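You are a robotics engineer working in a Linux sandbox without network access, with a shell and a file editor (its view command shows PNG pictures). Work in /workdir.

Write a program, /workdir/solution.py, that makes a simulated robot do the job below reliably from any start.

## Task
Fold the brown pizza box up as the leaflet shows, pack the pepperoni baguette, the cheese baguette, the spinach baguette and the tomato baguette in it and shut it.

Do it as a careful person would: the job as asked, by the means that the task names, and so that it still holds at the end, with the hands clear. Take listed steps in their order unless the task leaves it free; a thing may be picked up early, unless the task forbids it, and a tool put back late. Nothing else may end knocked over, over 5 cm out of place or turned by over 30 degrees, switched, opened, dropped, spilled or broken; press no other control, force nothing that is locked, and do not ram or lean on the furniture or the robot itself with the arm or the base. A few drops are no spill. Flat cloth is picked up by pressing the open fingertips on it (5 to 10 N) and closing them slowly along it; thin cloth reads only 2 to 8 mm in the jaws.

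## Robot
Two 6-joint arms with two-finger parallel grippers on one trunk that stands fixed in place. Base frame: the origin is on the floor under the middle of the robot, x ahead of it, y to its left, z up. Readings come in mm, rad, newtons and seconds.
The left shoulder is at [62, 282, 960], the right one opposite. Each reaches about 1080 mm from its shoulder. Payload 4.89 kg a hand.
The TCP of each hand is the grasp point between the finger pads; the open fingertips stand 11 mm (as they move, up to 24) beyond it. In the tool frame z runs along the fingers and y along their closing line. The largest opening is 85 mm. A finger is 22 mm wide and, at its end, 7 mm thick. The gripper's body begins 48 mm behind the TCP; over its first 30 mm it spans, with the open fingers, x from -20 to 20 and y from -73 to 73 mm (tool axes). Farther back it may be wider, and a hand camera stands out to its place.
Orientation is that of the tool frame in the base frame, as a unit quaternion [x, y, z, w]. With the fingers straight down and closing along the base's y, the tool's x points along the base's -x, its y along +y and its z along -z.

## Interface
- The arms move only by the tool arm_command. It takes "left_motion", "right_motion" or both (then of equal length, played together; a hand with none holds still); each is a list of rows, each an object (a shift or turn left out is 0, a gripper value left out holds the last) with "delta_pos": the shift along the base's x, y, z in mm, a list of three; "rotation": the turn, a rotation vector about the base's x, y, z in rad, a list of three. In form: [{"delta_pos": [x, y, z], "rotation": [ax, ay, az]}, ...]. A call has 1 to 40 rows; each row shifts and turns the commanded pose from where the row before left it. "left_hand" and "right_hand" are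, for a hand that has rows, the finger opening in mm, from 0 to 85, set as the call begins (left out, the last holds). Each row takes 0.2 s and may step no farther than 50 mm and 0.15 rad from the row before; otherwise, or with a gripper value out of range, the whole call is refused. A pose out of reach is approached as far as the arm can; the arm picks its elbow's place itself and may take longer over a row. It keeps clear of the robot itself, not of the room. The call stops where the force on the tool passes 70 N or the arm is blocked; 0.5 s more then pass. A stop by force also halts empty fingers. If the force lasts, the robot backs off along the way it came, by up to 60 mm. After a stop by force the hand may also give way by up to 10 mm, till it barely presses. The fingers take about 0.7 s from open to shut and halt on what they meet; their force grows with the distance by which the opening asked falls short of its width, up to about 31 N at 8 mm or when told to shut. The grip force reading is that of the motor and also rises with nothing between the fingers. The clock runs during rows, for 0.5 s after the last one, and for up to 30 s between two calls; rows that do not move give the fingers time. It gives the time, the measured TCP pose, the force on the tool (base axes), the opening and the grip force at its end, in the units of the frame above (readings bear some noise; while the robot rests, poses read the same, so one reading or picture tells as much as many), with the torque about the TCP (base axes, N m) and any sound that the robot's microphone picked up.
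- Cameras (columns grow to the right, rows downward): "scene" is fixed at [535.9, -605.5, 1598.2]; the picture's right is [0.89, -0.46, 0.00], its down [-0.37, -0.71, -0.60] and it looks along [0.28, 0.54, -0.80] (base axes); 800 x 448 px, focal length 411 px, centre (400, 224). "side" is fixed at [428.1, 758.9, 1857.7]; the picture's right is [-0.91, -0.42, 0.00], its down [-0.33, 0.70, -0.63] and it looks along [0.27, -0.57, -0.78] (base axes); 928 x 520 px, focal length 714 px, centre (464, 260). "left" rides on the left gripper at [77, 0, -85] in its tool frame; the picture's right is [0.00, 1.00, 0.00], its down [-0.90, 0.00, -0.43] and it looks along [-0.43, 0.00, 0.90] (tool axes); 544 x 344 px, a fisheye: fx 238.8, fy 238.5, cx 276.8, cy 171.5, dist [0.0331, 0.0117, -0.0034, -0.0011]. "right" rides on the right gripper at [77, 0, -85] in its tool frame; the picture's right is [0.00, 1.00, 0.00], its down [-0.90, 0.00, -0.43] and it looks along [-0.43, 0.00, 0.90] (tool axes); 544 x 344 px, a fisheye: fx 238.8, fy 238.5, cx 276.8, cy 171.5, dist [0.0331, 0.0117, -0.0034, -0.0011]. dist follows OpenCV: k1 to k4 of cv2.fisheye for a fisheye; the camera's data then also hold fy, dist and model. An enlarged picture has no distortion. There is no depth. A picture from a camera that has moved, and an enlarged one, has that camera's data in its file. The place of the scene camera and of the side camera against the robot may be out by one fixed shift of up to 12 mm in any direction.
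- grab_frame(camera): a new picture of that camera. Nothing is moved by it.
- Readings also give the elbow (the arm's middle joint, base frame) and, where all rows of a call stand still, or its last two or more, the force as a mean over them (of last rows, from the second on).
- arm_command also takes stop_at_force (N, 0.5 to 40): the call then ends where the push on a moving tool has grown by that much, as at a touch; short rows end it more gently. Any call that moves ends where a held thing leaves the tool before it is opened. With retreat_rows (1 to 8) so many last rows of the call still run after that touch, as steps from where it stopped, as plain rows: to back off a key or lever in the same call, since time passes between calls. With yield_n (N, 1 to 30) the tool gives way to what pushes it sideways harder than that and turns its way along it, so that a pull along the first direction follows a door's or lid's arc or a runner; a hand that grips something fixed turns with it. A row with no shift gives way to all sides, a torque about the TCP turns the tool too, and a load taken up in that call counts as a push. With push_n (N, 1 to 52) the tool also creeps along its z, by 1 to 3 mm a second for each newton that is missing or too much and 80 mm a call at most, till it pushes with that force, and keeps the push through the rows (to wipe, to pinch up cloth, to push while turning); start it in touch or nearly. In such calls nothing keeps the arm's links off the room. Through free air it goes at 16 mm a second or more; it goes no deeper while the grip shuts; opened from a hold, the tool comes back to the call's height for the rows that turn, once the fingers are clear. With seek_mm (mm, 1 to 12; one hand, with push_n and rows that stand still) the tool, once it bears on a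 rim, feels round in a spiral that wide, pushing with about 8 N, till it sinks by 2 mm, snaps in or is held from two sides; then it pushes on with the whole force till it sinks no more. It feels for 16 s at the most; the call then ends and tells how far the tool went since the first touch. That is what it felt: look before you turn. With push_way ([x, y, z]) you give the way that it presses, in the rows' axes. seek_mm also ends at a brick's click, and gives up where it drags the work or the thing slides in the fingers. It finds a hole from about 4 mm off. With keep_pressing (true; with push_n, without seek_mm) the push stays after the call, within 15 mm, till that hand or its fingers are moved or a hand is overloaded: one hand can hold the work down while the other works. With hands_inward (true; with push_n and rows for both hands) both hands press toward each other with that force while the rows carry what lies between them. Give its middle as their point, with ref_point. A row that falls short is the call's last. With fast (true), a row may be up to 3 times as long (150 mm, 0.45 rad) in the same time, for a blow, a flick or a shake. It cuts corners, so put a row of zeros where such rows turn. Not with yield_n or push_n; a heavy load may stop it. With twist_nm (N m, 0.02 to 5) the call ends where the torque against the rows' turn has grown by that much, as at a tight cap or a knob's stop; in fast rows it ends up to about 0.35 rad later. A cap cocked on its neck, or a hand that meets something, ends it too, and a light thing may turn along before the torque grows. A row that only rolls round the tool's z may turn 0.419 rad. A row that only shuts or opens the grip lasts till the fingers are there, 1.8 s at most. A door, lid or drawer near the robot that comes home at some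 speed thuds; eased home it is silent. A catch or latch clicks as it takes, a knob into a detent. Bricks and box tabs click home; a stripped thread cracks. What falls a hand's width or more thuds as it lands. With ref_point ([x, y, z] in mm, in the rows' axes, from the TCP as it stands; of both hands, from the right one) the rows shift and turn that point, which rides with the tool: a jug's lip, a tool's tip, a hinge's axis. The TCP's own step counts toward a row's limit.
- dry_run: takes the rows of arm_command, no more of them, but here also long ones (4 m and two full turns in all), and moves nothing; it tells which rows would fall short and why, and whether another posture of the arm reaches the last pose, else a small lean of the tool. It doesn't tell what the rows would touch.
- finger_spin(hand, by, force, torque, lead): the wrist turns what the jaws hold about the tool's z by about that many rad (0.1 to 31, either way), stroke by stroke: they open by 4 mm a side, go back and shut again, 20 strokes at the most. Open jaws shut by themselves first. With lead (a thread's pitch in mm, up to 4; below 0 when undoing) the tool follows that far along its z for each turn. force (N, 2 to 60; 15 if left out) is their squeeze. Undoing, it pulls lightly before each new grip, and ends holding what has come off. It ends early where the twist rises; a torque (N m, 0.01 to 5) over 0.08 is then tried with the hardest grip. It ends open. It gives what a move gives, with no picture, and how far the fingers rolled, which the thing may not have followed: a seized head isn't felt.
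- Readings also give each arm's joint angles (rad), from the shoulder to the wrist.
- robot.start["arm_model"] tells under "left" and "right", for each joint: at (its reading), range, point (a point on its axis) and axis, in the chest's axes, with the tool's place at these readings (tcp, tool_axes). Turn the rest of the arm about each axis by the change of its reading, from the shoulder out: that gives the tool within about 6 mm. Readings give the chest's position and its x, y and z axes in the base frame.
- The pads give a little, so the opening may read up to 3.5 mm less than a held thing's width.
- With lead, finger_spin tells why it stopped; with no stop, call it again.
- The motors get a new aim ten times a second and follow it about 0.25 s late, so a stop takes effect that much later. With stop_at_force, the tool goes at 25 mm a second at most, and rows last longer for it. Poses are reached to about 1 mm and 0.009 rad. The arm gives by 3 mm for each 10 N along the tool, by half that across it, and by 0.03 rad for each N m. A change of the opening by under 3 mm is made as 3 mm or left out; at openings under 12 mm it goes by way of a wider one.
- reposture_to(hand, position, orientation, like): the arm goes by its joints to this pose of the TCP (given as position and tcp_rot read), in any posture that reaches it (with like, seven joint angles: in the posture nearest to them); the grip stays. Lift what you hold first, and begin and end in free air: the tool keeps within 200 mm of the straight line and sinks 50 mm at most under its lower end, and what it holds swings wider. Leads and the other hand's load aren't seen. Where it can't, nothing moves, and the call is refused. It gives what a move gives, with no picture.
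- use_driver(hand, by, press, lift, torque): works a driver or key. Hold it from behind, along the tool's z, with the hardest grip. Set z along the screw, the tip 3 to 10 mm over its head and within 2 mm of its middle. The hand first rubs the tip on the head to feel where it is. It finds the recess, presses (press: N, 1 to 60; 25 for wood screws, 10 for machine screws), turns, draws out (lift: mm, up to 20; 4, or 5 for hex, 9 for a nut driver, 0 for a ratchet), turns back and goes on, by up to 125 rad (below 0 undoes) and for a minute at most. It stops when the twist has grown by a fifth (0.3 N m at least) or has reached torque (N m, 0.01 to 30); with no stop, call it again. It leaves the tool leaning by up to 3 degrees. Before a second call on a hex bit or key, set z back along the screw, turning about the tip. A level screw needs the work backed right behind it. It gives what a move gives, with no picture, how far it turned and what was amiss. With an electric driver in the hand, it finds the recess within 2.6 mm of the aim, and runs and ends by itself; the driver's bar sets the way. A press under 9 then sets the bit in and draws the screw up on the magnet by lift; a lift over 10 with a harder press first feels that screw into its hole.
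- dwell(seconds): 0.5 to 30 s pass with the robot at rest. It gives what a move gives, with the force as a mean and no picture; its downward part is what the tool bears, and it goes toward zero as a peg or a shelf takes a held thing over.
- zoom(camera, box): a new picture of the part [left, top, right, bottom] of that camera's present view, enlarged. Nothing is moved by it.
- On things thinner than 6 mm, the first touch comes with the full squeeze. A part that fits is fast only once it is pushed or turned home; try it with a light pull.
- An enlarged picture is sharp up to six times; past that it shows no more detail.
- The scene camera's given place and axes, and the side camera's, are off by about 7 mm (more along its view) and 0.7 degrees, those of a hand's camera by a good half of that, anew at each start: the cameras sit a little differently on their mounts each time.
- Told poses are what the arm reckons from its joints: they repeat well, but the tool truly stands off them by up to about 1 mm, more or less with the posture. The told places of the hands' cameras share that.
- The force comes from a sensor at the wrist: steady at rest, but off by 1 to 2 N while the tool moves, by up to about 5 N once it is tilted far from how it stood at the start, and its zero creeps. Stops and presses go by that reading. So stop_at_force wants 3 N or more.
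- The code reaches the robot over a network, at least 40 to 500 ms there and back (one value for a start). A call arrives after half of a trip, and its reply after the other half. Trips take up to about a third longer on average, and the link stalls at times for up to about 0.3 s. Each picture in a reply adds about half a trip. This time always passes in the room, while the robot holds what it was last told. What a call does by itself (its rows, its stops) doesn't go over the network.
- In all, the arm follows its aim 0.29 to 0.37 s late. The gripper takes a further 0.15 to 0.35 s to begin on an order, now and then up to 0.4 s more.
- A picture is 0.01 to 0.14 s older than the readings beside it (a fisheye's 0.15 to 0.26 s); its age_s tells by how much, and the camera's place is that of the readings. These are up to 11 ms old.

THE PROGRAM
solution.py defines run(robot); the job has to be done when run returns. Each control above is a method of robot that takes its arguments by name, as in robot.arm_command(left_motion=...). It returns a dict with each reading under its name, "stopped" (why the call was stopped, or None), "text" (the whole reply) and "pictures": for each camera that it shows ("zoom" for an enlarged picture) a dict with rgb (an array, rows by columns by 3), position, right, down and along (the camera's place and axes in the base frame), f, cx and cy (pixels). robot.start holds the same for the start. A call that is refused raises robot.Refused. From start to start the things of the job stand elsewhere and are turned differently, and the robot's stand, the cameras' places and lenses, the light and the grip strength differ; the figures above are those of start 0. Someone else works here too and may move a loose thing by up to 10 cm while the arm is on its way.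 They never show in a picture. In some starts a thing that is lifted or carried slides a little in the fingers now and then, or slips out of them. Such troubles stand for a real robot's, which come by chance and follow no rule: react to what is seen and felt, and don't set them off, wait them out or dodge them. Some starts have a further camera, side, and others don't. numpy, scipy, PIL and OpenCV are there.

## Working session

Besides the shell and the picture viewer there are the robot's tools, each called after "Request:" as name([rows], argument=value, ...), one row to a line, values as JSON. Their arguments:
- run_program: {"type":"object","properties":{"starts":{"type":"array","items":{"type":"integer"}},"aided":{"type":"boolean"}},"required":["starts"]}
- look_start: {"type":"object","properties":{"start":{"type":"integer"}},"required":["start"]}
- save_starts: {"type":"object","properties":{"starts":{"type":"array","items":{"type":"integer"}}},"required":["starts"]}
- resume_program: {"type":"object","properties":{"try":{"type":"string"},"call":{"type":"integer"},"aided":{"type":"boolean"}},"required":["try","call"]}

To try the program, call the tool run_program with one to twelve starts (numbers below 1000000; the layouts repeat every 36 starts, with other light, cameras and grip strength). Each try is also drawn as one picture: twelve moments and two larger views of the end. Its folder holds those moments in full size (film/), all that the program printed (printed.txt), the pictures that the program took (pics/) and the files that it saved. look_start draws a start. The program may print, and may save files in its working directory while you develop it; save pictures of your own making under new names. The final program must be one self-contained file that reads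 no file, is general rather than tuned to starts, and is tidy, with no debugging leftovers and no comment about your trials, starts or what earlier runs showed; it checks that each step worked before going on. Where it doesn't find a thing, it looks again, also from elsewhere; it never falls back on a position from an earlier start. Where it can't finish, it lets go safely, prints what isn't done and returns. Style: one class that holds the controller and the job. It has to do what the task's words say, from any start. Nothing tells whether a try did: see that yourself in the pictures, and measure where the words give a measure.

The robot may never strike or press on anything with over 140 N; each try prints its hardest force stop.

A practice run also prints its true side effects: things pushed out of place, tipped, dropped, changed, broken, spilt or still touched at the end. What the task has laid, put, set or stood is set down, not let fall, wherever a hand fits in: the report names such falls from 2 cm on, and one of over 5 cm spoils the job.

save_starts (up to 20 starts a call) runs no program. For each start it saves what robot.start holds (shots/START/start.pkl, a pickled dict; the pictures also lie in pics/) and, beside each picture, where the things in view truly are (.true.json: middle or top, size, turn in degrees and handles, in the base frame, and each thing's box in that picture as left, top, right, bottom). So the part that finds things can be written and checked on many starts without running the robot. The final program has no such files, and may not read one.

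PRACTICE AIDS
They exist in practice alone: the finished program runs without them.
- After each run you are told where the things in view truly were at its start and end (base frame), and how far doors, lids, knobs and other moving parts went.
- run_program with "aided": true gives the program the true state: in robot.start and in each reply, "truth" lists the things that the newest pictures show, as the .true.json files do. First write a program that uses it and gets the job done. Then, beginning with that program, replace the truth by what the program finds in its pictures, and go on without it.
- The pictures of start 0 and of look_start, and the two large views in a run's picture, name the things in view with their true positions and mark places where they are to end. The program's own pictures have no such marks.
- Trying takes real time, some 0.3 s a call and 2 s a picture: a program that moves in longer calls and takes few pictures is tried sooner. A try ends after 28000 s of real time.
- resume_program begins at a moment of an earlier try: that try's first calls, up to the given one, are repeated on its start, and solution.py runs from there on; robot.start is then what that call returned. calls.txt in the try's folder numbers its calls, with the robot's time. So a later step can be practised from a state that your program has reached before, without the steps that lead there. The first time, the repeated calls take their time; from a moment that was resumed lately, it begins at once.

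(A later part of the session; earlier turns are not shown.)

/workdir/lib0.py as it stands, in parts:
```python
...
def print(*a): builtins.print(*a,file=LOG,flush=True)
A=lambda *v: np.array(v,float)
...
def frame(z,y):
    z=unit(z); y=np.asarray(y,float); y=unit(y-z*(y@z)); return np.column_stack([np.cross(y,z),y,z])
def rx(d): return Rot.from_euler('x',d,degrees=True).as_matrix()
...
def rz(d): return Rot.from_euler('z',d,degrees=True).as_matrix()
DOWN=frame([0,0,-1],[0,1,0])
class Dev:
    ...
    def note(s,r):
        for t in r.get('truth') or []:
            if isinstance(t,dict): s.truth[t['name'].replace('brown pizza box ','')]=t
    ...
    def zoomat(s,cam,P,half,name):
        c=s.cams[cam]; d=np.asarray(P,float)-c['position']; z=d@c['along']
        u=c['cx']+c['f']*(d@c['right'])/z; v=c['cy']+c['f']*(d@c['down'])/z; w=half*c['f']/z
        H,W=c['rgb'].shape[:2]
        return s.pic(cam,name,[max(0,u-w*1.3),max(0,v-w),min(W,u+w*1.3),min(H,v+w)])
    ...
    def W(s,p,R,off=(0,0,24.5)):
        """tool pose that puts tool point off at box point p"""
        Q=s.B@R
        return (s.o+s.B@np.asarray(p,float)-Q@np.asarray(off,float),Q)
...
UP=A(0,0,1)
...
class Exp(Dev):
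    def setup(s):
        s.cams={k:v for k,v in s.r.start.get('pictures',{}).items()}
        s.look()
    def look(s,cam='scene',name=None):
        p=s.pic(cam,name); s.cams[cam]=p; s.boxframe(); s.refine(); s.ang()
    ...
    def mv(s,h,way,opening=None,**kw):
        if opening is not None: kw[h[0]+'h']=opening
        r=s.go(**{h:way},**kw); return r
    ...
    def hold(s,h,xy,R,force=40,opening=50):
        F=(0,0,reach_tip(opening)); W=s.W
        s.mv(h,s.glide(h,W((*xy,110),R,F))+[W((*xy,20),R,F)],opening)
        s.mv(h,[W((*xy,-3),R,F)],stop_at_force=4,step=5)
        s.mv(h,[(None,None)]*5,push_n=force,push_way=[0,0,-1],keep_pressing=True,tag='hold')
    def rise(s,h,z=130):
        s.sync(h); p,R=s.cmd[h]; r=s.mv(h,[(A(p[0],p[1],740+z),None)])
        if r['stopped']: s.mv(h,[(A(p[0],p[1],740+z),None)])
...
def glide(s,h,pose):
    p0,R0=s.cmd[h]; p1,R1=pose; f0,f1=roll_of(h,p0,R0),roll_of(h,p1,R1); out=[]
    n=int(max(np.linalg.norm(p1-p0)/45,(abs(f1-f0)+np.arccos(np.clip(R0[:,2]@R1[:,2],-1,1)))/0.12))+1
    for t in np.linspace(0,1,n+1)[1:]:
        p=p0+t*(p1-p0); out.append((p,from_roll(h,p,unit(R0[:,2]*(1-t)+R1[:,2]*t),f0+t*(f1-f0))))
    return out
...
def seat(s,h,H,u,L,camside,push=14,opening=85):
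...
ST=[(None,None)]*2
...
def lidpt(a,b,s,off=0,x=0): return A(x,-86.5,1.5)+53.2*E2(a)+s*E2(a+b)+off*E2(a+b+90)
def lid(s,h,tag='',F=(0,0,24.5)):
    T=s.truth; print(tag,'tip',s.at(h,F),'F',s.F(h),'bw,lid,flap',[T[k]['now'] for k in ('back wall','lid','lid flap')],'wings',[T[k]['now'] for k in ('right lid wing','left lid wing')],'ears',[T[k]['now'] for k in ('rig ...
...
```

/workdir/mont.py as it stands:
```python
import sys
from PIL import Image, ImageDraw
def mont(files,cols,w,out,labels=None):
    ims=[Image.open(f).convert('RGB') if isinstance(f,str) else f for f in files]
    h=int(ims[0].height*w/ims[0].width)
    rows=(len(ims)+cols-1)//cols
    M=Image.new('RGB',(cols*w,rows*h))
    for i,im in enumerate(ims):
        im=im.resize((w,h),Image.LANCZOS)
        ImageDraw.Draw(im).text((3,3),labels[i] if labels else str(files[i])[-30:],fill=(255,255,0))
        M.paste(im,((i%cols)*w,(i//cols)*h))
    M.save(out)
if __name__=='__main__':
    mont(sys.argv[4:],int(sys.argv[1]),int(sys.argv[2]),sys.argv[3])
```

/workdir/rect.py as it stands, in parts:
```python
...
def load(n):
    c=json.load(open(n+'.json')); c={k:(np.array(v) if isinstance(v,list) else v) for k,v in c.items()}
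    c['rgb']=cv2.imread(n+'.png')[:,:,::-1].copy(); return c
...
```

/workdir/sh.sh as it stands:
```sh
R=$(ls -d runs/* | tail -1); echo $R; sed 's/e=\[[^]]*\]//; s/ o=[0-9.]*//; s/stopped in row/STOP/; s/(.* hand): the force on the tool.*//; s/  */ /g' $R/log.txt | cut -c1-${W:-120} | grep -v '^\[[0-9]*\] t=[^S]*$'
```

```bash
cd /workdir; ls v | head -80; ls runs/028_start14 runs/029_start14; W=220 sh sh.sh
```

```text
a.png
b.png
m.png
runs/028_start14:
calls.txt
film
film.png
log.txt
pics
printed.txt
s.json
s.png
solution.py

runs/029_start14:
calls.txt
fa.json
fa.png
fb.json
fb.png
film
film.png
log.txt
pics
printed.txt
s1.json
s1.png
solution.py
runs/029_start14
 ang llw=89 lbe=80 rbe=82 lf=103 rlw=73 ls=89 rs=89 wt=80 [721, -112, 742, 173]
 ang llw=89 lbe=80 rbe=82 lf=103 rlw=73 ls=89 rs=89 wt=80 [721, -112, 742, 173]
[4] t=422.8 l tip=[ 0.5 28.4 11.3] F=[-1.4 0.1 -0.6] STOP 3 
[5] hold t=424.7 l tip=[ 1.6 27.2 5.5] F=[-7.6 -2.4 37.1] 
pinch tip [ -1. -300.2 20. ] F [-0.1 6.9 0. ] bw,lid,flap [-0.0, 0.0, 88.6] wings [73.1, 88.8] ears [81.6, 80.3] [-0.4 2.3 1. ] []
30 tip [ -1.1 -264.2 136.8] F [ 0.3 3.1 -4.5] bw,lid,flap [23.9, 11.9, 53.9] wings [73.1, 88.8] ears [81.6, 80.3] [-0.4 2.3 1. ] []
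55 tip [ -0.9 -186. 207.5] F [ 0.1 1.4 -5.9] bw,lid,flap [51.0, 12.9, 33.8] wings [73.1, 88.8] ears [81.6, 80.3] [-0.4 2.3 2. ] []
75 tip [ -0.8 -109.3 231.3] F [ 0.4 -0.7 -6.1] bw,lid,flap [72.4, 11.3, 30.2] wings [73.1, 88.8] ears [81.6, 80.3] [0.6 2.4 2. ] []
back tip [ 0.1 -244.3 164.7] F [ 1.2 4.1 -3.8] bw,lid,flap [38.1, 5.1, 46.2] wings [73.1, 88.8] ears [81.6, 80.3] [0.5 3.4 1. ] []
 ang llw=89 bw=25 lbe=82 rbe=82 l=4 lf=59 rlw=73 ls=89 rs=89 wt=80 iw=99 fw=90 rfe=90 lfe=90 [722, -109, 741, 173]
free tip [ -2.8 -248.6 275.5] F [ 0.1 0.3 -0.9] bw,lid,flap [25.3, 3.9, 59.3] wings [73.1, 88.8] ears [81.7, 81.6] [-0. 0.2 1. ] []
under tip [ -0.7 -233.2 76.3] F [ 0.1 -1.1 0. ] bw,lid,flap [25.3, 21.7, 72.8] wings [73.1, 88.8] ears [81.7, 81.6] [0.6 3.3 1. ] []
up tip [ -0.7 -77.8 174. ] F [-0.6 -0.6 0. ] bw,lid,flap [82.8, 18.0, 72.8] wings [73.1, 88.8] ears [81.7, 81.6] [0.6 3.3 1. ] []
30 tip [ -0.6 -35.9 168.8] F [ 0.4 -1.2 0. ] bw,lid,flap [90.5, 25.9, 72.8] wings [73.1, 88.8] ears [81.7, 81.6] [0.6 3.3 1. ] []
[19] t=460.3 l tip=[-0.4 25.2 47.2] F=[-1.2 0.7 -0.5] STOP 3 (left hand): the held thing left the tool; 
 ang llw=89 bw=59 lbe=87 rbe=87 l=12 lf=71 rlw=73 ls=89 rs=89 wt=80 iw=99 fw=90 rfe=90 lfe=90 [735, 23, 742, 168]
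alone tip [ 16. -167.2 167.9] F [-0.2 0.2 -0.6] bw,lid,flap [59.4, 12.1, 71.2] wings [73.0, 88.7] ears [87.1, 87.1] [-0.4 0.1 2. ] []
45 tip [ 0.3 1.7 148.2] F [-0.8 -0.8 0.7] bw,lid,flap [90.5, 36.7, 71.2] wings [73.0, 88.7] ears [90.0, 90.0] [-13.6 19.9 12. ] []
60 tip [ 2. 21.3 129. ] F [-2.5 -7.2 13.1] bw,lid,flap [90.5, 40.3, 71.2] wings [72.5, 88.7] ears [90.1, 90.1] [-10. 52.3 1. ] []
[25] t=473.1 r tip=[ 3.3 31.3 118. ] F=[ -3.3 -10.1 28. ] SHORT 
70 tip [ 3.3 31.3 118. ] F [ -1.2 -10.6 28. ] bw,lid,flap [90.6, 40.4, 71.2] wings [72.5, 88.7] ears [91.6, 90.3] [-7.7 71.1 1. ] []
[26] t=474.7 r tip=[ 3.9 35.5 107.5] F=[ -4. -11.6 32.6] SHORT 
76 tip [ 3.9 35.5 107.5] F [ -1.6 -12.2 32.6] bw,lid,flap [90.6, 40.4, 71.2] wings [72.7, 88.7] ears [92.6, 91.4] [-6.2 83.6 1. ] []
[27] t=476.4 r tip=[ 4.1 36.3 107.2] F=[-11.2 -21.2 56.4] SHORT 
82 tip [ 4.1 36.3 107.2] F [ -6.8 -23. 56.4] bw,lid,flap [90.8, 40.4, 71.2] wings [72.7, 88.7] ears [98.0, 97.2] [-6.2 83.6 1. ] []
[28] t=477.6 r tip=[ 5.3 37. 106.6] F=[-1.4 -2. 3.1] STOP 3 
88 tip [ 5.3 37. 106.6] F [-1. -2.2 3.1] bw,lid,flap [90.8, 39.7, 71.2] wings [73.2, 88.7] ears [99.0, 99.4] [-4.8 87. 1. ] []
[29] t=479.5 r tip=[ 7.3 38. 103.8] F=[-2.6 -1.7 2.8] STOP 6 
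92 tip [ 7.3 38. 103.8] F [-2.2 -2.2 2.8] bw,lid,flap [90.7, 39.7, 71.2] wings [73.2, 88.7] ears [96.4, 96.9] [-3.5 90.3 1. ] []
 ang llw=89 bw=91 lbe=95 rbe=95 l=40 lf=71 rlw=73 ls=89 rs=89 wt=80 iw=99 fw=90 rfe=90 lfe=90 [750, 112, 741, 163]
rel tip [ 2.2 39.1 86.9] F [-1.6 -7.2 12.6] bw,lid,flap [90.5, 40.1, 71.2] wings [73.1, 88.7] ears [91.1, 90.9] [ 8.1 106.1 1. ] []
[33] t=486.8 r tip=[ -1.3 41.3 206.7] F=[ 2.7 0.3 -47.5] SHORT stops so far: 2, the hardest at 81 N 
free tip [ -1.3 41.3 206.7] F [ 2.7 0.3 -47.5] bw,lid,flap [76.5, 27.5, 71.2] wings [73.1, 88.7] ears [88.5, 88.5] [ 7.1 107.1 13. ] []
later tip [ -1.6 41.3 206.8] F [ 2.5 0.2 -47.1] bw,lid,flap [76.7, 27.5, 71.2] wings [73.1, 88.7] ears [88.5, 88.6] [ 7.1 107.1 12. ] []
```

```bash
cd /workdir; ls shots/14/pics shots/14; python3 - <<'E'
from PIL import Image
im=Image.open('runs/029_start14/fa.png'); print(im.size)
im=Image.open('runs/028_start14/s.png'); print(im.size)
E
python3 mont.py 2 1300 v/m.png runs/028_start14/s.png runs/029_start14/fa.png; ls runs/003_start13 runs/004_start0
```

```text
shots/14:
pics
start.pkl

shots/14/pics:
000_left.json
000_left.png
000_left.true.json
000_right.json
000_right.png
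000_right.true.json
000_scene.json
000_scene.png
000_scene.true.json
000_side.json
000_side.png
000_side.true.json
(928, 520)
(800, 448)
runs/003_start13:
blank.png
calls.txt
film
film.png
leaf.png
leaf1.png
leaf2.png
leaf3.png
leaf4.png
pics
printed.txt
solution.py

runs/004_start0:
calls.txt
film
film.png
g0.json
g0.png
g46.json
g46.png
g85.json
g85.png
pics
printed.txt
solution.py
top.json
top.png
top0.json
top0.png
top1.json
top1.png
top2.json
top2.png
top3.json
top3.png
```

View /workdir/v/m.png

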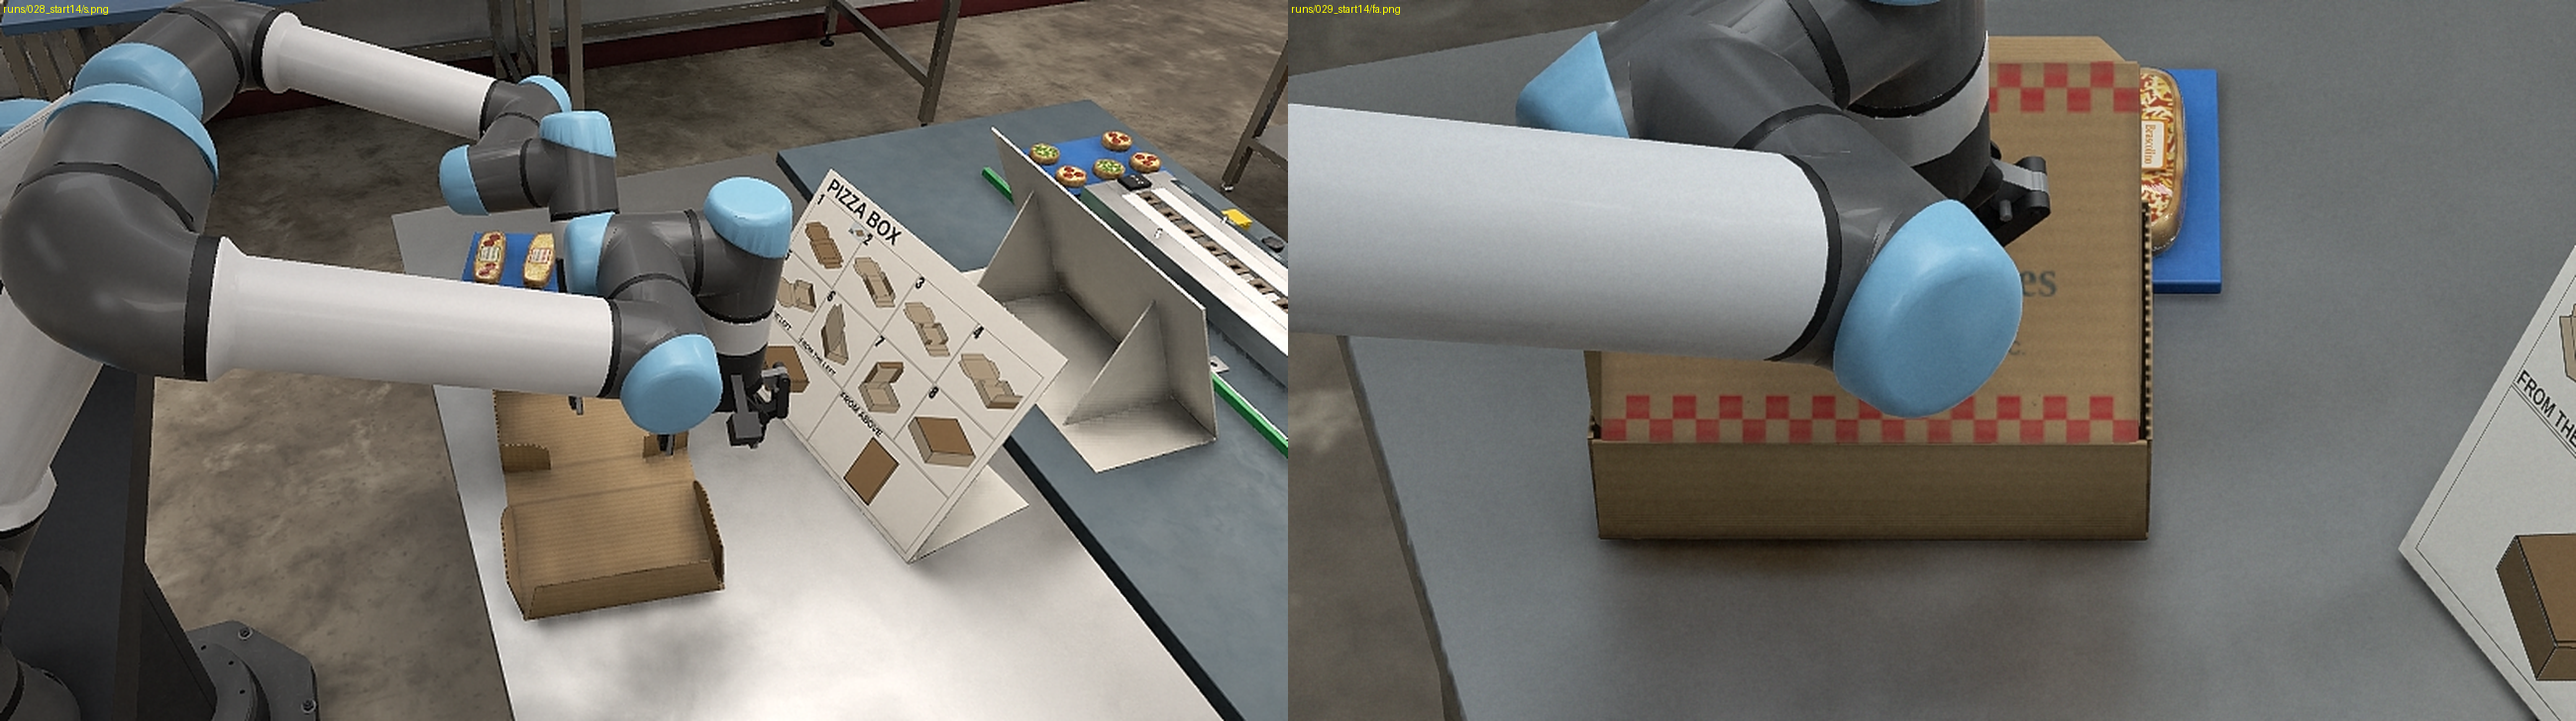

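```bash
cd /workdir; python3 mont.py 1 900 v/m.png runs/003_start13/leaf.png; cat shots/14/pics/000_side.true.json | python3 -c "
import json,sys
d=json.load(sys.stdin)
for t in (d if isinstance(d,list) else d.get('things',d)): print(json.dumps(t)[:420])"
```

```text
{"name": "brown pizza box", "centre": [713.0, -110.0, 741.0], "size": [238.0, 173.0, 3.0], "yaw": 172.0, "tilt": 0, "foot_top_z": [740.0, 743.0], "box": [395, 265, 478, 310]}
{"name": "pepperoni baguette", "centre": [664.0, 251.0, 757.0], "size": [130.0, 46.0, 19.0], "yaw": -108.0, "tilt": 0, "foot_top_z": [748.0, 767.0], "box": [386, 205, 402, 232]}
{"name": "brown pizza box inside", "top": [713.0, -112.0, 743.0], "size": [211.0, 136.0], "yaw": 172.0}
{"name": "cheese baguette", "centre": [739.0, 224.0, 757.0], "size": [130.0, 46.0, 19.0], "yaw": -113.0, "tilt": 0, "foot_top_z": [748.0, 767.0], "box": [408, 206, 426, 233]}
{"name": "spinach baguette", "centre": [814.0, 196.0, 757.0], "size": [130.0, 46.0, 19.0], "yaw": -109.0, "tilt": 0, "foot_top_z": [748.0, 767.0], "box": [433, 207, 448, 234]}
{"name": "tomato baguette", "centre": [889.0, 168.0, 757.0], "size": [130.0, 46.0, 19.0], "yaw": -111.0, "tilt": 0, "foot_top_z": [748.0, 767.0], "box": [456, 208, 471, 235]}
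{"name": "brown pizza box right back ear", "centre": [553.0, -201.0, 741.0], "handles": [[554.0, -224.0, 741.0]], "moves": "turns", "axis": [-0.99, 0.14, 0.0], "pivot": [557.0, -172.0, 741.0], "now": 0.0, "shut_open": [90.0, 0.0], "box": [382, 309, 400, 326]}
{"name": "brown pizza box right side", "centre": [569.0, -89.0, 741.0], "moves": "turns", "axis": [0.14, 0.99, 0.0], "pivot": [596.0, -93.0, 741.0], "now": 0.0, "shut_open": [90.0, 0.0], "box": [378, 273, 399, 311]}
{"name": "brown pizza box right lid wing", "centre": [547.0, -313.0, 741.0], "handles": [[529.0, -323.0, 741.0]], "moves": "turns", "axis": [0.14, 0.99, 0.0], "pivot": [568.0, -313.0, 741.0], "now": 0.0, "shut_open": [90.0, 0.0], "box": [388, 324, 407, 363]}
{"name": "brown pizza box back wall", "centre": [697.0, -223.0, 741.0], "moves": "turns", "axis": [-0.99, 0.14, 0.0], "pivot": [701.0, -196.0, 741.0], "now": -0.0, "shut_open": [90.0, 0.0], "box": [399, 302, 481, 323]}
{"name": "brown pizza box right front ear", "centre": [586.0, 22.0, 741.0], "handles": [[593.0, 44.0, 741.0]], "moves": "turns", "axis": [0.99, -0.14, 0.0], "pivot": [581.0, -7.0, 741.0], "now": -0.0, "shut_open": [90.0, 0.0], "box": [378, 261, 394, 274]}
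{"name": "brown pizza box lid", "centre": [681.0, -329.0, 741.0], "moves": "turns", "axis": [-0.99, 0.14, 0.0], "pivot": [693.0, -249.0, 741.0], "now": 0.0, "shut_open": [90.0, 0.0], "box": [402, 315, 490, 365]}
{"name": "baguette board", "centre": [777.0, 210.0, 744.0], "size": [170.0, 320.0, 8.0], "yaw": -110.0, "tilt": 0, "foot_top_z": [740.0, 748.0], "box": [382, 206, 476, 240]}
{"name": "brown pizza box front wall", "centre": [730.0, 2.0, 741.0], "moves": "turns", "axis": [0.99, -0.14, 0.0], "pivot": [726.0, -25.0, 741.0], "now": -0.0, "shut_open": [90.0, 0.0], "box": [393, 254, 469, 272]}
{"name": "brown pizza box inner wall", "centre": [738.0, 60.0, 741.0], "handles": [[741.0, 78.0, 741.0]], "moves": "turns", "axis": [0.99, -0.14, 0.0], "pivot": [734.0, 34.0, 741.0], "now": -0.0, "shut_open": [90.0, 0.0], "box": [394, 243, 465, 260]}
{"name": "brown pizza box wall top", "centre": [734.0, 31.0, 741.0], "moves": "turns", "axis": [0.99, -0.14, 0.0], "pivot": [733.0, 28.0, 741.0], "now": -0.0, "shut_open": [90.0, 0.0], "box": [394, 253, 465, 261]}
```

View /workdir/v/m.png

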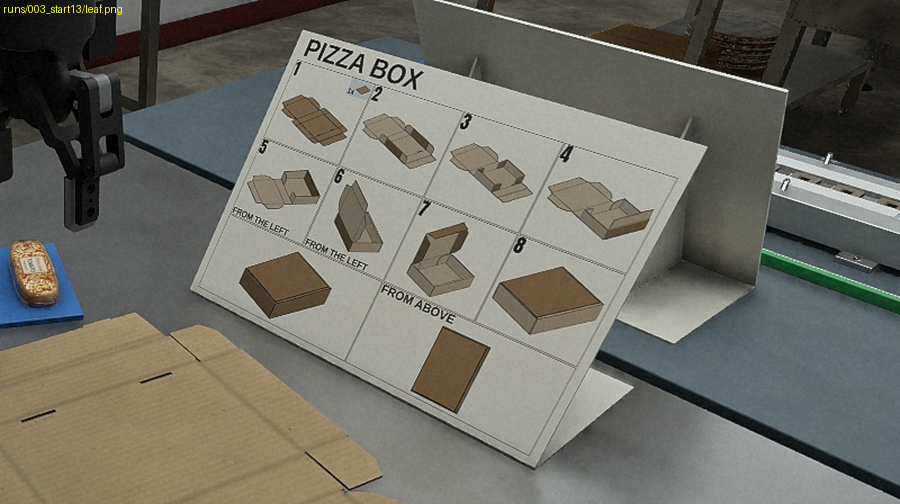

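```bash
cd /workdir; cat e10.py; cat > e12.py <<'E'
def run(robot):
    d=Exp(robot); d.setup(); W=d.W; d.look('side')
    RL=rx(-35)@rz(90)@DOWN
    # refold near wing
    d.hold('left',(20,-172),RL,force=25)
    u=A(-1,0,0); R=frame([0,0,-1],np.cross([0,0,-1],[0,-1,0])); F=(0,20*np.sign(R[:,1]@u),22); H=A(-114.6,-250,1.5)
    def P(a,r=34): t=np.radians(a); return W(H+r*(u*np.cos(t)+UP*np.sin(t)),R,F)
    p=P(50); d.mv('right',d.glide('right',(p[0]+UP*90,p[1]))+[p],40)
    d.mv('right',[P(a) for a in np.linspace(60,152,12)]+ST); d.note(robot.dwell(seconds=8)); d.lid('right','wing')
    d.mv('right',[P(a) for a in np.linspace(150,60,6)]); d.rise('right'); d.rise('left'); d.look('side')
    d.hold('left',(0,25),RL,force=35)
    R,F,H0,pre=d.seat('right',(0,-86.5),(0,-1),218,(-1,0),push=8)
    def Q(a,b,s,off=0): return W(lidpt(a,b,s,off)+H0-A(0,-86.5,1.5)*1+A(0,0,0),R,F)
    for a0,a1 in ((0,20),(20,45),(45,70),(70,88)):
        d.mv('right',[Q(a,min(a*0.25,12),164.8-np.interp(a,[0,30,60,88],[pre,pre,6,14])) for a in np.linspace(a0,a1,8)]+ST); d.lid('right',a1,F)
    for b in (20,30,38,45):
        d.mv('right',[Q(90,b,150,-1.5)]+ST,step=10); d.lid('right',b,F)
    d.note(robot.dwell(seconds=3)); d.zoomat('side',d.o+d.B@A(0,0,70),170,'f0')
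E
cat lib0.py e12.py > solution.py
```

```text
def run(robot):
    d=Exp(robot); d.setup(); W=d.W; d.look('side')
    d.rise('right',220); d.mv('right',d.glide('right',W((-60,-400,220),rz(90)@DOWN)))
    RL=rx(-35)@rz(90)@DOWN
    d.mv('left',d.glide('left',W((0,0,200),RL)))
    d.hold('left',(0,-172),RL)
    d.look('scene'); print(list(d.truth))
    d.lift('right',(0,-303),(0,-1),42.6,(-1,0),172,'flap',opening=40)
    d.pic('right')
    d.lift('right',(-114.6,-250),(-1,0),45.4,(0,-1),125,'rw')
    d.lift('right',(114.6,-250),(1,0),45.4,(0,-1),150,'lw')
    d.rise('left',200); d.rise('right',200)
    d.look('scene','s')
```

Request:
resume_program(try="028_start14", call=156, aided=true)

```text
start 14: the program ran to its end; ended at 485 s after 31 calls; force stops 0; side effects: snack box is still touched; snack box roll is still touched; picture: runs/030_start14/film.png
truly, at the start (base frame, mm): brown pizza box middle [713.0, -110.0, 741.0], turned 172.0 degrees; pepperoni baguette middle [664.0, 251.0, 757.0], turned -108.0 degrees; brown pizza box inside top [713.0, -112.0, 743.0], turned 172.0 degrees; cheese baguette middle [739.0, 224.0, 757.0], turned -113.0 degrees; spinach baguette middle [814.0, 196.0, 757.0], turned -109.0 degrees; tomato baguette middle [889.0, 168.0, 757.0], turned -111.0 degrees; brown pizza box right back ear middle [553.0, -201.0, 741.0], turned to 0.0 degrees (shut 90.0, open 0.0); brown pizza box right side middle [569.0, -89.0, 741.0], turned to 0.0 degrees (shut 90.0, open 0.0); brown pizza box right lid wing middle [547.0, -313.0, 741.0], turned to 0.0 degrees (shut 90.0, open 0.0); brown pizza box back wall middle [697.0, -223.0, 741.0], turned to -0.0 degrees (shut 90.0, open 0.0); brown pizza box right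 front ear middle [586.0, 22.0, 741.0], turned to -0.0 degrees (shut 90.0, open 0.0); brown pizza box lid middle [681.0, -329.0, 741.0], turned to 0.0 degrees (shut 90.0, open 0.0); baguette board middle [777.0, 210.0, 744.0], turned -110.0 degrees; brown pizza box front wall middle [730.0, 2.0, 741.0], turned to -0.0 degrees (shut 90.0, open 0.0); brown pizza box inner wall middle [738.0, 60.0, 741.0], turned to -0.0 degrees (shut 90.0, open 0.0); brown pizza box wall top middle [734.0, 31.0, 741.0], turned to -0.0 degrees (shut 90.0, open 0.0)
truly, at the end (base frame, mm): brown pizza box middle [721.0, -112.0, 741.0], turned 173.0 degrees; pepperoni baguette middle [664.0, 251.0, 757.0], turned -108.0 degrees; brown pizza box inside top [721.0, -114.0, 743.0], turned 173.0 degrees; cheese baguette middle [739.0, 224.0, 757.0], turned -113.0 degrees; spinach baguette middle [814.0, 196.0, 757.0], turned -109.0 degrees; tomato baguette middle [889.0, 168.0, 757.0], turned -111.0 degrees; brown pizza box inner wall middle [731.0, -33.0, 770.0], turned to 98.6 degrees (shut 90.0, open 0.0); brown pizza box front wall middle [732.0, -26.0, 768.0], turned to 89.5 degrees (shut 90.0, open 0.0); brown pizza box wall top middle [732.0, -29.0, 795.0], turned to 80.6 degrees (shut 90.0, open 0.0); brown pizza box left front ear middle [821.0, -41.0, 769.0], turned to 89.6 degrees (shut 90.0, open 0.0); brown pizza box right front ear middle [642.0, -18.0, 769.0], turned to 89.6 degrees (shut 90.0, open 0.0); brown pizza box left side middle [840.0, -128.0, 768.0], turned to 88.7 degrees (shut 90.0, open 0.0); brown pizza box right side middle [603.0, -97.0, 768.0], turned to 88.8 degrees (shut 90.0, open 0.0); brown pizza box back wall middle [707.0, -225.0, 743.0], turned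 to 3.4 degrees (shut 90.0, open 0.0); brown pizza box left back ear middle [800.0, -211.0, 769.0], turned to 80.4 degrees (shut 90.0, open 0.0); brown pizza box right back ear middle [620.0, -187.0, 769.0], turned to 81.6 degrees (shut 90.0, open 0.0)
truly, parts that move: brown pizza box right back ear turns from 90 (shut) to 0 (open) degrees: 0 at the start, 0 to 81.6 on the way, 81.6 at the end; brown pizza box right side turns from 90 (shut) to 0 (open) degrees: 0 at the start, 0 to 88.8 on the way, 88.8 at the end; brown pizza box right lid wing turns from 90 (shut) to 0 (open) degrees: 0 at the start, 0 to 148.6 on the way, 88.5 at the end; brown pizza box back wall turns from 90 (shut) to 0 (open) degrees: -0 at the start, -0 to 13.8 on the way, 3.4 at the end; brown pizza box right front ear turns from 90 (shut) to 0 (open) degrees: -0 at the start, -0 to 89.6 on the way, 89.6 at the end; brown pizza box lid turns from 90 (shut) to 0 (open) degrees: 0 at the start, 0 to 13.4 on the way, 3.4 at the end; brown pizza box front wall turns from 90 (shut) to 0 (open) degrees: -0 at the start, -0 to 89.5 on the way, 89.5 at the end; brown pizza box inner wall turns from 90 (shut) to 0 (open) degrees: -0 at the start, -0 to 98.7 on the way, 98.6 at the end
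```

```bash
cd /workdir; W=220 sh sh.sh
```

```text
runs/030_start14
 ang llw=89 lbe=80 rbe=82 lf=103 rlw=73 ls=89 rs=89 wt=80 iw=99 [721, -112, 742, 173]
 ang llw=89 lbe=80 rbe=82 lf=103 rlw=73 ls=89 rs=89 wt=80 iw=99 [721, -112, 742, 173]
[4] t=421.4 l tip=[ 20.4 -173.3 6.7] F=[-1.3 0.2 1.3] STOP 4 
[5] hold t=423.3 l tip=[ 21.2 -174.1 5.7] F=[-4.1 1.5 24.7] 
wing tip [ -64.8 -249.9 17.8] F [-0.9 0.3 3.7] bw,lid,flap [-0.0, 0.0, 103.0] wings [148.6, 88.8] ears [81.6, 80.3] [-0.1 0.3 2. ] []
[10] t=443.7 l tip=[ 19.7 -173.9 69.5] F=[-1.8 0.5 -0.1] STOP 3 (left hand): the held thing left the tool; 
 ang llw=89 lbe=80 rbe=82 lf=103 rlw=88 ls=89 rs=89 wt=80 iw=99 [721, -112, 742, 173]
[14] t=449.4 l tip=[ 0.4 22.5 6.6] F=[-2. 1.1 1.2] STOP 4 
[15] hold t=451.3 l tip=[ 1.4 22.1 5.2] F=[-6.9 0.6 34.6] 
[17] t=457.5 r tip=[ -0.1 -267.4 -11.2] F=[-0.9 0.9 2.1] STOP 6 
edge [ -0.1 -302.8 0.3] 2.9 2 9.2
20 tip [ -0.1 -282.7 87.2] F [-0. -3.6 -0.7] bw,lid,flap [13.8, 13.4, 103.0] wings [88.5, 88.8] ears [81.6, 80.3] [-0.1 0.3 1. ] []
45 tip [ -1.1 -211.2 170.9] F [-0. -0.4 -0.6] bw,lid,flap [3.4, 3.4, 102.5] wings [88.5, 88.8] ears [81.6, 80.4] [-0.1 0.3 1. ] []
70 tip [ -1.1 -124.7 204.8] F [-0.4 -0.1 -0.6] bw,lid,flap [3.4, 3.4, 102.5] wings [88.5, 88.8] ears [81.6, 80.4] [-0.1 0.3 1. ] []
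88 tip [ -1. -60.3 202.1] F [-0.2 -0.4 -0.9] bw,lid,flap [3.4, 3.4, 102.5] wings [88.5, 88.8] ears [81.6, 80.4] [-0.1 0.3 1. ] []
20 tip [ -0.7 -35.2 194.9] F [-0.2 -0.1 -0.4] bw,lid,flap [3.4, 3.4, 102.5] wings [88.5, 88.8] ears [81.6, 80.4] [-0.1 0.3 1. ] []
30 tip [ -0.9 -10.8 184.2] F [-0. -0.4 -0.4] bw,lid,flap [3.4, 3.4, 102.5] wings [88.5, 88.8] ears [81.6, 80.4] [-0.1 0.3 1. ] []
38 tip [ -0.6 6.5 172.8] F [-0.4 -0.3 -0.4] bw,lid,flap [3.4, 3.4, 102.5] wings [88.5, 88.8] ears [81.6, 80.4] [-0.1 0.3 1. ] []
[28] t=481.0 r tip=[ 0.2 55.4 157.9] F=[-0.1 -1.3 3.7] SHORT 
45 tip [ -0.1 12.2 168.8] F [ 0.1 -1.3 3.7] bw,lid,flap [3.4, 3.4, 102.5] wings [88.5, 88.8] ears [81.6, 80.4] [-0.1 0.3 1. ] []
```

```bash
cd /workdir; tail -34 runs/030_start14/calls.txt | cut -c1-110 | head -24
cat > e12.py <<'E'
def run(robot):
    d=Exp(robot); d.setup(); W=d.W; d.look('side')
    RL=rx(-35)@rz(90)@DOWN
    R,F,H0,pre=d.seat('right',(0,-86.5),(0,-1),218,(-1,0),push=9)
    def Q(a,b,s,off=0): return W(lidpt(a,b,s,off)+H0-A(0,-86.5,1.5)*1+A(0,0,0),R,F)
    for a0,a1 in ((0,10),(10,20),(20,45),(45,70),(70,88)):
        d.mv('right',[Q(a,min(a,18),164.8-np.interp(a,[0,20,60,88],[pre,pre,8,14])) for a in np.linspace(a0,a1,8)]+ST); d.lid('right',a1,F)
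    for b in (22,28):
        d.mv('right',[Q(90,b,150,-1.5)]+ST,step=10); d.lid('right',b,F)
    d.note(robot.dwell(seconds=3)); d.zoomat('side',d.o+d.B@A(0,0,70),170,'f0')
E
cat lib0.py e12.py > solution.py
```

```text
154 415.4 s arm_command
155 416.8 s arm_command
156 417.0 s grab_frame
157 417.4 s grab_frame
158 417.8 s grab_frame
159 419.8 s arm_command
160 421.4 s arm_command
161 423.3 s arm_command
162 426.7 s arm_command
163 430.4 s arm_command
164 439.1 s dwell
165 441.2 s arm_command
166 442.5 s arm_command
167 443.7 s arm_command
168 445.0 s arm_command
169 445.2 s grab_frame
170 447.8 s arm_command
171 449.4 s arm_command
172 451.3 s arm_command
173 455.6 s arm_command
174 457.5 s arm_command
175 459.6 s arm_command
176 461.1 s arm_command
177 462.7 s arm_command
```

Request:
resume_program(try="030_start14", call=172, aided=true)

```text
start 14: the program ran to its end; ended at 484 s after 15 calls; force stops 0; side effects: snack box is still touched; picture: runs/031_start14/film.png
truly, at the start (base frame, mm): brown pizza box middle [713.0, -110.0, 741.0], turned 172.0 degrees; pepperoni baguette middle [664.0, 251.0, 757.0], turned -108.0 degrees; brown pizza box inside top [713.0, -112.0, 743.0], turned 172.0 degrees; cheese baguette middle [739.0, 224.0, 757.0], turned -113.0 degrees; spinach baguette middle [814.0, 196.0, 757.0], turned -109.0 degrees; tomato baguette middle [889.0, 168.0, 757.0], turned -111.0 degrees; brown pizza box right back ear middle [553.0, -201.0, 741.0], turned to 0.0 degrees (shut 90.0, open 0.0); brown pizza box right side middle [569.0, -89.0, 741.0], turned to 0.0 degrees (shut 90.0, open 0.0); brown pizza box right lid wing middle [547.0, -313.0, 741.0], turned to 0.0 degrees (shut 90.0, open 0.0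); brown pizza box back wall middle [697.0, -223.0, 741.0], turned to -0.0 degrees (shut 90.0, open 0.0); brown pizza box right front ear middle [586.0, 22.0, 741.0], turned to -0.0 degrees (shut 90.0, open 0.0); brown pizza box lid middle [681.0, -329.0, 741.0], turned to 0.0 degrees (shut 90.0, open 0.0); baguette board middle [777.0, 210.0, 744.0], turned -110.0 degrees; brown pizza box front wall middle [730.0, 2.0, 741.0], turned to -0.0 degrees (shut 90.0, open 0.0); brown pizza box inner wall middle [738.0, 60.0, 741.0], turned to -0.0 degrees (shut 90.0, open 0.0); brown pizza box wall top middle [734.0, 31.0, 741.0], turned to -0.0 degrees (shut 90.0, open 0.0)
truly, at the end (base frame, mm): brown pizza box middle [721.0, -112.0, 741.0], turned 173.0 degrees; pepperoni baguette middle [664.0, 251.0, 757.0], turned -108.0 degrees; brown pizza box inside top [721.0, -114.0, 743.0], turned 173.0 degrees; cheese baguette middle [739.0, 224.0, 757.0], turned -113.0 degrees; spinach baguette middle [814.0, 196.0, 757.0], turned -109.0 degrees; tomato baguette middle [889.0, 168.0, 757.0], turned -111.0 degrees; brown pizza box inner wall middle [731.0, -33.0, 770.0], turned to 98.7 degrees (shut 90.0, open 0.0); brown pizza box front wall middle [732.0, -26.0, 768.0], turned to 89.5 degrees (shut 90.0, open 0.0); brown pizza box wall top middle [732.0, -29.0, 795.0], turned to 80.4 degrees (shut 90.0, open 0.0); brown pizza box left front ear middle [821.0, -41.0, 769.0], turned to 89.6 degrees (shut 90.0, open 0.0); brown pizza box right front ear middle [642.0, -18.0, 769.0], turned to 89.6 degrees (shut 90.0, open 0.0); brown pizza box left side middle [840.0, -128.0, 768.0], turned to 88.8 degrees (shut 90.0, open 0.0); brown pizza box right side middle [603.0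, -97.0, 768.0], turned to 88.8 degrees (shut 90.0, open 0.0); brown pizza box back wall middle [707.0, -225.0, 742.0], turned to 0.5 degrees (shut 90.0, open 0.0); brown pizza box left back ear middle [800.0, -211.0, 769.0], turned to 80.3 degrees (shut 90.0, open 0.0); brown pizza box right back ear middle [620.0, -187.0, 769.0], turned to 81.6 degrees (shut 90.0, open 0.0)
truly, parts that move: brown pizza box right back ear turns from 90 (shut) to 0 (open) degrees: 0 at the start, 0 to 81.6 on the way, 81.6 at the end; brown pizza box right side turns from 90 (shut) to 0 (open) degrees: 0 at the start, 0 to 88.8 on the way, 88.8 at the end; brown pizza box right lid wing turns from 90 (shut) to 0 (open) degrees: 0 at the start, 0 to 148.6 on the way, 88.5 at the end; brown pizza box back wall turns from 90 (shut) to 0 (open) degrees: -0 at the start, -0 to 15.5 on the way, 0.5 at the end; brown pizza box right front ear turns from 90 (shut) to 0 (open) degrees: -0 at the start, -0 to 89.6 on the way, 89.6 at the end; brown pizza box lid turns from 90 (shut) to 0 (open) degrees: 0 at the start, 0 to 23.9 on the way, 5.9 at the end; brown pizza box front wall turns from 90 (shut) to 0 (open) degrees: -0 at the start, -0 to 89.5 on the way, 89.5 at the end; brown pizza box inner wall turns from 90 (shut) to 0 (open) degrees: -0 at the start, -0 to 98.7 on the way, 98.7 at the end
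```

```bash
cd /workdir; W=220 sh sh.sh; tail -3 runs/031_start14/calls.txt
```

```text
runs/031_start14
 ang iw=99 wt=80 rlw=88 ls=89 rs=89 lbe=80 rbe=82 lf=103 llw=89 [721, -112, 741, 173]
 ang iw=99 wt=80 rlw=88 ls=89 rs=89 lbe=80 rbe=82 lf=103 llw=89 [721, -112, 741, 173]
[4] t=458.5 r tip=[ -0.2 -267.2 -11.2] F=[-0.9 0.5 1.2] STOP 6 
edge [ 0.1 -302.7 0. ] 3.4 1 9.0
10 tip [ 0.2 -291.4 64.9] F [-0.6 -6.3 0.1] bw,lid,flap [9.3, 11.0, 103.0] wings [88.5, 88.8] ears [81.6, 80.3] [-0.1 0.3 1. ] []
20 tip [ 0.4 -263. 118. ] F [ 0.4 -2.6 -0.7] bw,lid,flap [15.5, 23.9, 103.0] wings [88.5, 88.8] ears [81.6, 80.3] [-0.1 0.3 1. ] []
45 tip [ 0.1 -194.7 179.1] F [-0.8 -0.3 -0.6] bw,lid,flap [0.5, 5.9, 102.4] wings [88.5, 88.8] ears [81.6, 80.3] [-0.1 0.3 1. ] []
70 tip [ 0.2 -109.2 204.3] F [-0.4 -0.3 -0.5] bw,lid,flap [0.5, 5.9, 102.4] wings [88.5, 88.8] ears [81.6, 80.3] [-0.1 0.3 1. ] []
88 tip [ 0.3 -45.4 198.2] F [-0.4 0. -0.1] bw,lid,flap [0.5, 5.9, 102.4] wings [88.5, 88.8] ears [81.6, 80.3] [-0.1 0.3 1. ] []
22 tip [ 0.2 -30.1 192.7] F [ 0.3 0. -0.2] bw,lid,flap [0.5, 5.9, 102.4] wings [88.5, 88.8] ears [81.6, 80.3] [-0.1 0.3 1. ] []
28 tip [ 0.4 -16.3 186.6] F [-0.5 -0.4 -0.4] bw,lid,flap [0.5, 5.9, 102.4] wings [88.5, 88.8] ears [81.6, 80.3] [-0.1 0.3 1. ] []
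185 479.6 s arm_command
186 483.4 s dwell
187 483.6 s zoom
```

```bash
cd /workdir; cat > e12.py <<'E'
def run(robot):
    d=Exp(robot); d.setup(); W=d.W; d.look('side')
    RL=rx(-35)@rz(90)@DOWN
    u=A(0,-1,0); R=frame([0,0,-1],np.cross([0,0,-1],[-1,0,0])); F=(0,42.5*np.sign(R[:,1]@u),11)
    d.mv('right',[W((0,-315,150),R,F),W((0,-315,3),R,F),W((0,-302,3),R,F)]+ST); d.lid('right','seat',F)
    def Q(a,b,lap,off=0): return W(lidpt(a,b,164.8,off)-lap*UP,R,F)
    for a0,a1 in ((2,10),(10,20),(20,45),(45,70),(70,88)):
        d.mv('right',[Q(a,min(a+6,16),16) for a in np.linspace(a0,a1,8)]+ST); d.lid('right',a1,F)
    for b in (22,28):
        d.mv('right',[W(lidpt(90,b,148,-1.5),R,F)]+ST,step=10); d.lid('right',b,F)
    d.note(robot.dwell(seconds=3)); d.zoomat('side',d.o+d.B@A(0,0,70),170,'f0')
E
cat lib0.py e12.py > solution.py
```

```text
(no output)
```

Request:
resume_program(try="031_start14", call=186, aided=true)

```text
start 14: the program ran to its end; ended at 510 s after 12 calls; force stops 0; side effects: snack box is still touched; picture: runs/032_start14/film.png
truly, at the start (base frame, mm): brown pizza box middle [713.0, -110.0, 741.0], turned 172.0 degrees; pepperoni baguette middle [664.0, 251.0, 757.0], turned -108.0 degrees; brown pizza box inside top [713.0, -112.0, 743.0], turned 172.0 degrees; cheese baguette middle [739.0, 224.0, 757.0], turned -113.0 degrees; spinach baguette middle [814.0, 196.0, 757.0], turned -109.0 degrees; tomato baguette middle [889.0, 168.0, 757.0], turned -111.0 degrees; brown pizza box right back ear middle [553.0, -201.0, 741.0], turned to 0.0 degrees (shut 90.0, open 0.0); brown pizza box right side middle [569.0, -89.0, 741.0], turned to 0.0 degrees (shut 90.0, open 0.0); brown pizza box right lid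 wing middle [547.0, -313.0, 741.0], turned to 0.0 degrees (shut 90.0, open 0.0); brown pizza box back wall middle [697.0, -223.0, 741.0], turned to -0.0 degrees (shut 90.0, open 0.0); brown pizza box right front ear middle [586.0, 22.0, 741.0], turned to -0.0 degrees (shut 90.0, open 0.0); brown pizza box lid middle [681.0, -329.0, 741.0], turned to 0.0 degrees (shut 90.0, open 0.0); baguette board middle [777.0, 210.0, 744.0], turned -110.0 degrees; brown pizza box front wall middle [730.0, 2.0, 741.0], turned to -0.0 degrees (shut 90.0, open 0.0); brown pizza box inner wall middle [738.0, 60.0, 741.0], turned to -0.0 degrees (shut 90.0, open 0.0); brown pizza box wall top middle [734.0, 31.0, 741.0], turned to -0.0 degrees (shut 90.0, open 0.0)
truly, at the end (base frame, mm): brown pizza box middle [722.0, -112.0, 741.0], turned 173.0 degrees; pepperoni baguette middle [664.0, 251.0, 757.0], turned -108.0 degrees; brown pizza box inside top [721.0, -114.0, 743.0], turned 173.0 degrees; cheese baguette middle [739.0, 224.0, 757.0], turned -113.0 degrees; spinach baguette middle [814.0, 196.0, 757.0], turned -109.0 degrees; tomato baguette middle [889.0, 168.0, 757.0], turned -111.0 degrees; brown pizza box inner wall middle [732.0, -33.0, 770.0], turned to 98.7 degrees (shut 90.0, open 0.0); brown pizza box front wall middle [733.0, -26.0, 768.0], turned to 89.5 degrees (shut 90.0, open 0.0); brown pizza box wall top middle [732.0, -29.0, 795.0], turned to 80.4 degrees (shut 90.0, open 0.0); brown pizza box left front ear middle [822.0, -41.0, 769.0], turned to 89.6 degrees (shut 90.0, open 0.0); brown pizza box right front ear middle [643.0, -18.0, 769.0], turned to 89.6 degrees (shut 90.0, open 0.0); brown pizza box left side middle [840.0, -127.0, 768.0], turned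 to 88.8 degrees (shut 90.0, open 0.0); brown pizza box right side middle [603.0, -97.0, 768.0], turned to 88.8 degrees (shut 90.0, open 0.0); brown pizza box back wall middle [707.0, -224.0, 741.0], turned to 0.0 degrees (shut 90.0, open 0.0); brown pizza box left back ear middle [800.0, -211.0, 769.0], turned to 80.3 degrees (shut 90.0, open 0.0); brown pizza box right back ear middle [621.0, -187.0, 769.0], turned to 81.6 degrees (shut 90.0, open 0.0)
truly, parts that move: brown pizza box right back ear turns from 90 (shut) to 0 (open) degrees: 0 at the start, 0 to 81.6 on the way, 81.6 at the end; brown pizza box right side turns from 90 (shut) to 0 (open) degrees: 0 at the start, 0 to 88.8 on the way, 88.8 at the end; brown pizza box right lid wing turns from 90 (shut) to 0 (open) degrees: 0 at the start, 0 to 88.5 on the way, 88.4 at the end; brown pizza box back wall turns from 90 (shut) to 0 (open) degrees: -0 at the start, -0 to 15.5 on the way, 0 at the end; brown pizza box right front ear turns from 90 (shut) to 0 (open) degrees: -0 at the start, -0 to 89.6 on the way, 89.6 at the end; brown pizza box lid turns from 90 (shut) to 0 (open) degrees: 0 at the start, 0 to 27.2 on the way, 7 at the end; brown pizza box front wall turns from 90 (shut) to 0 (open) degrees: -0 at the start, -0 to 89.5 on the way, 89.5 at the end; brown pizza box inner wall turns from 90 (shut) to 0 (open) degrees: -0 at the start, -0 to 98.7 on the way, 98.7 at the end
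```

```bash
cd /workdir; W=220 sh sh.sh; tail -3 runs/032_start14/calls.txt
```

```text
runs/032_start14
 ang iw=99 fw=90 wt=80 ls=89 rs=89 bw=0 lbe=80 rbe=82 l=6 llw=89 [721, -112, 741, 173]
 ang iw=99 fw=90 wt=80 ls=89 rs=89 bw=0 lbe=80 rbe=82 l=6 llw=89 [721, -112, 741, 173]
seat tip [ -0.3 -303.1 3. ] F [-1.5 -4.8 1. ] bw,lid,flap [-0.0, 0.4, 102.4] wings [88.5, 88.8] ears [81.6, 80.3] [0. 0.1 1. ] []
10 tip [ -0.3 -288.8 67.9] F [-1.2 -6.7 1.5] bw,lid,flap [2.8, 20.0, 102.4] wings [88.5, 88.8] ears [81.6, 80.3] [0. 0.1 1. ] []
20 tip [ -0.4 -271.4 101.8] F [-1.4 -6.5 2.2] bw,lid,flap [7.5, 27.2, 102.4] wings [88.5, 88.8] ears [81.6, 80.3] [0. 0.1 1. ] []
45 tip [ -0.7 -203.5 167.2] F [-0.2 0.1 -0.6] bw,lid,flap [0.0, 7.0, 102.2] wings [88.5, 88.8] ears [81.6, 80.3] [0. 0.1 1. ] []
70 tip [ -0.2 -115.9 199.9] F [-0.5 -0.1 -0.5] bw,lid,flap [0.0, 7.0, 102.2] wings [88.4, 88.8] ears [81.6, 80.3] [0. 0.1 1. ] []
88 tip [ -0.8 -48.3 198. ] F [-0.1 0.1 -0.5] bw,lid,flap [0.0, 7.0, 102.2] wings [88.4, 88.8] ears [81.6, 80.3] [1. 0.2 1. ] []
22 tip [ -1.1 -31.6 192.4] F [-0.1 0.1 0. ] bw,lid,flap [0.0, 7.0, 102.2] wings [88.4, 88.8] ears [81.6, 80.3] [1. 0.2 1. ] []
28 tip [ -0.8 -18.1 186. ] F [-0.4 -0.3 -0.3] bw,lid,flap [0.0, 7.0, 102.2] wings [88.4, 88.8] ears [81.6, 80.3] [1. 0.2 1. ] []
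196 505.7 s arm_command
197 509.5 s dwell
198 509.8 s zoom
```

```bash
cd /workdir; cat > e12.py <<'E'
def run(robot):
    d=Exp(robot); d.setup(); W=d.W; d.look('side')
    u=A(0,-1,0); R0=frame([0,0,-1],np.cross([0,0,-1],[-1,0,0])); F=(0,42.5*np.sign(R0[:,1]@u),11); R=rx(30)@R0
    d.mv('right',[W((0,-315,150),R,F),W((0,-315,6),R,F),W((0,-294,6),R,F)]+ST); d.lid('right','seat',F)
    def Q(a,b): return W(lidpt(a,b,164.8)+16*(rx(np.interp(a,[30,80],[30,0]))@R0)[:,2],rx(np.interp(a,[30,80],[30,0]))@R0,F)
    for a0,a1 in ((2,10),(10,20),(20,45),(45,70),(70,88)):
        d.mv('right',[Q(a,min(a+6,16)) for a in np.linspace(a0,a1,8)]+ST); d.lid('right',a1,F)
    for b in (22,28):
        d.mv('right',[W(lidpt(90,b,148,-1.5),R0,F)]+ST,step=10); d.lid('right',b,F)
    d.note(robot.dwell(seconds=3)); d.zoomat('side',d.o+d.B@A(0,0,70),170,'f0')
E
cat lib0.py e12.py > solution.py
```

```text
(no output)
```

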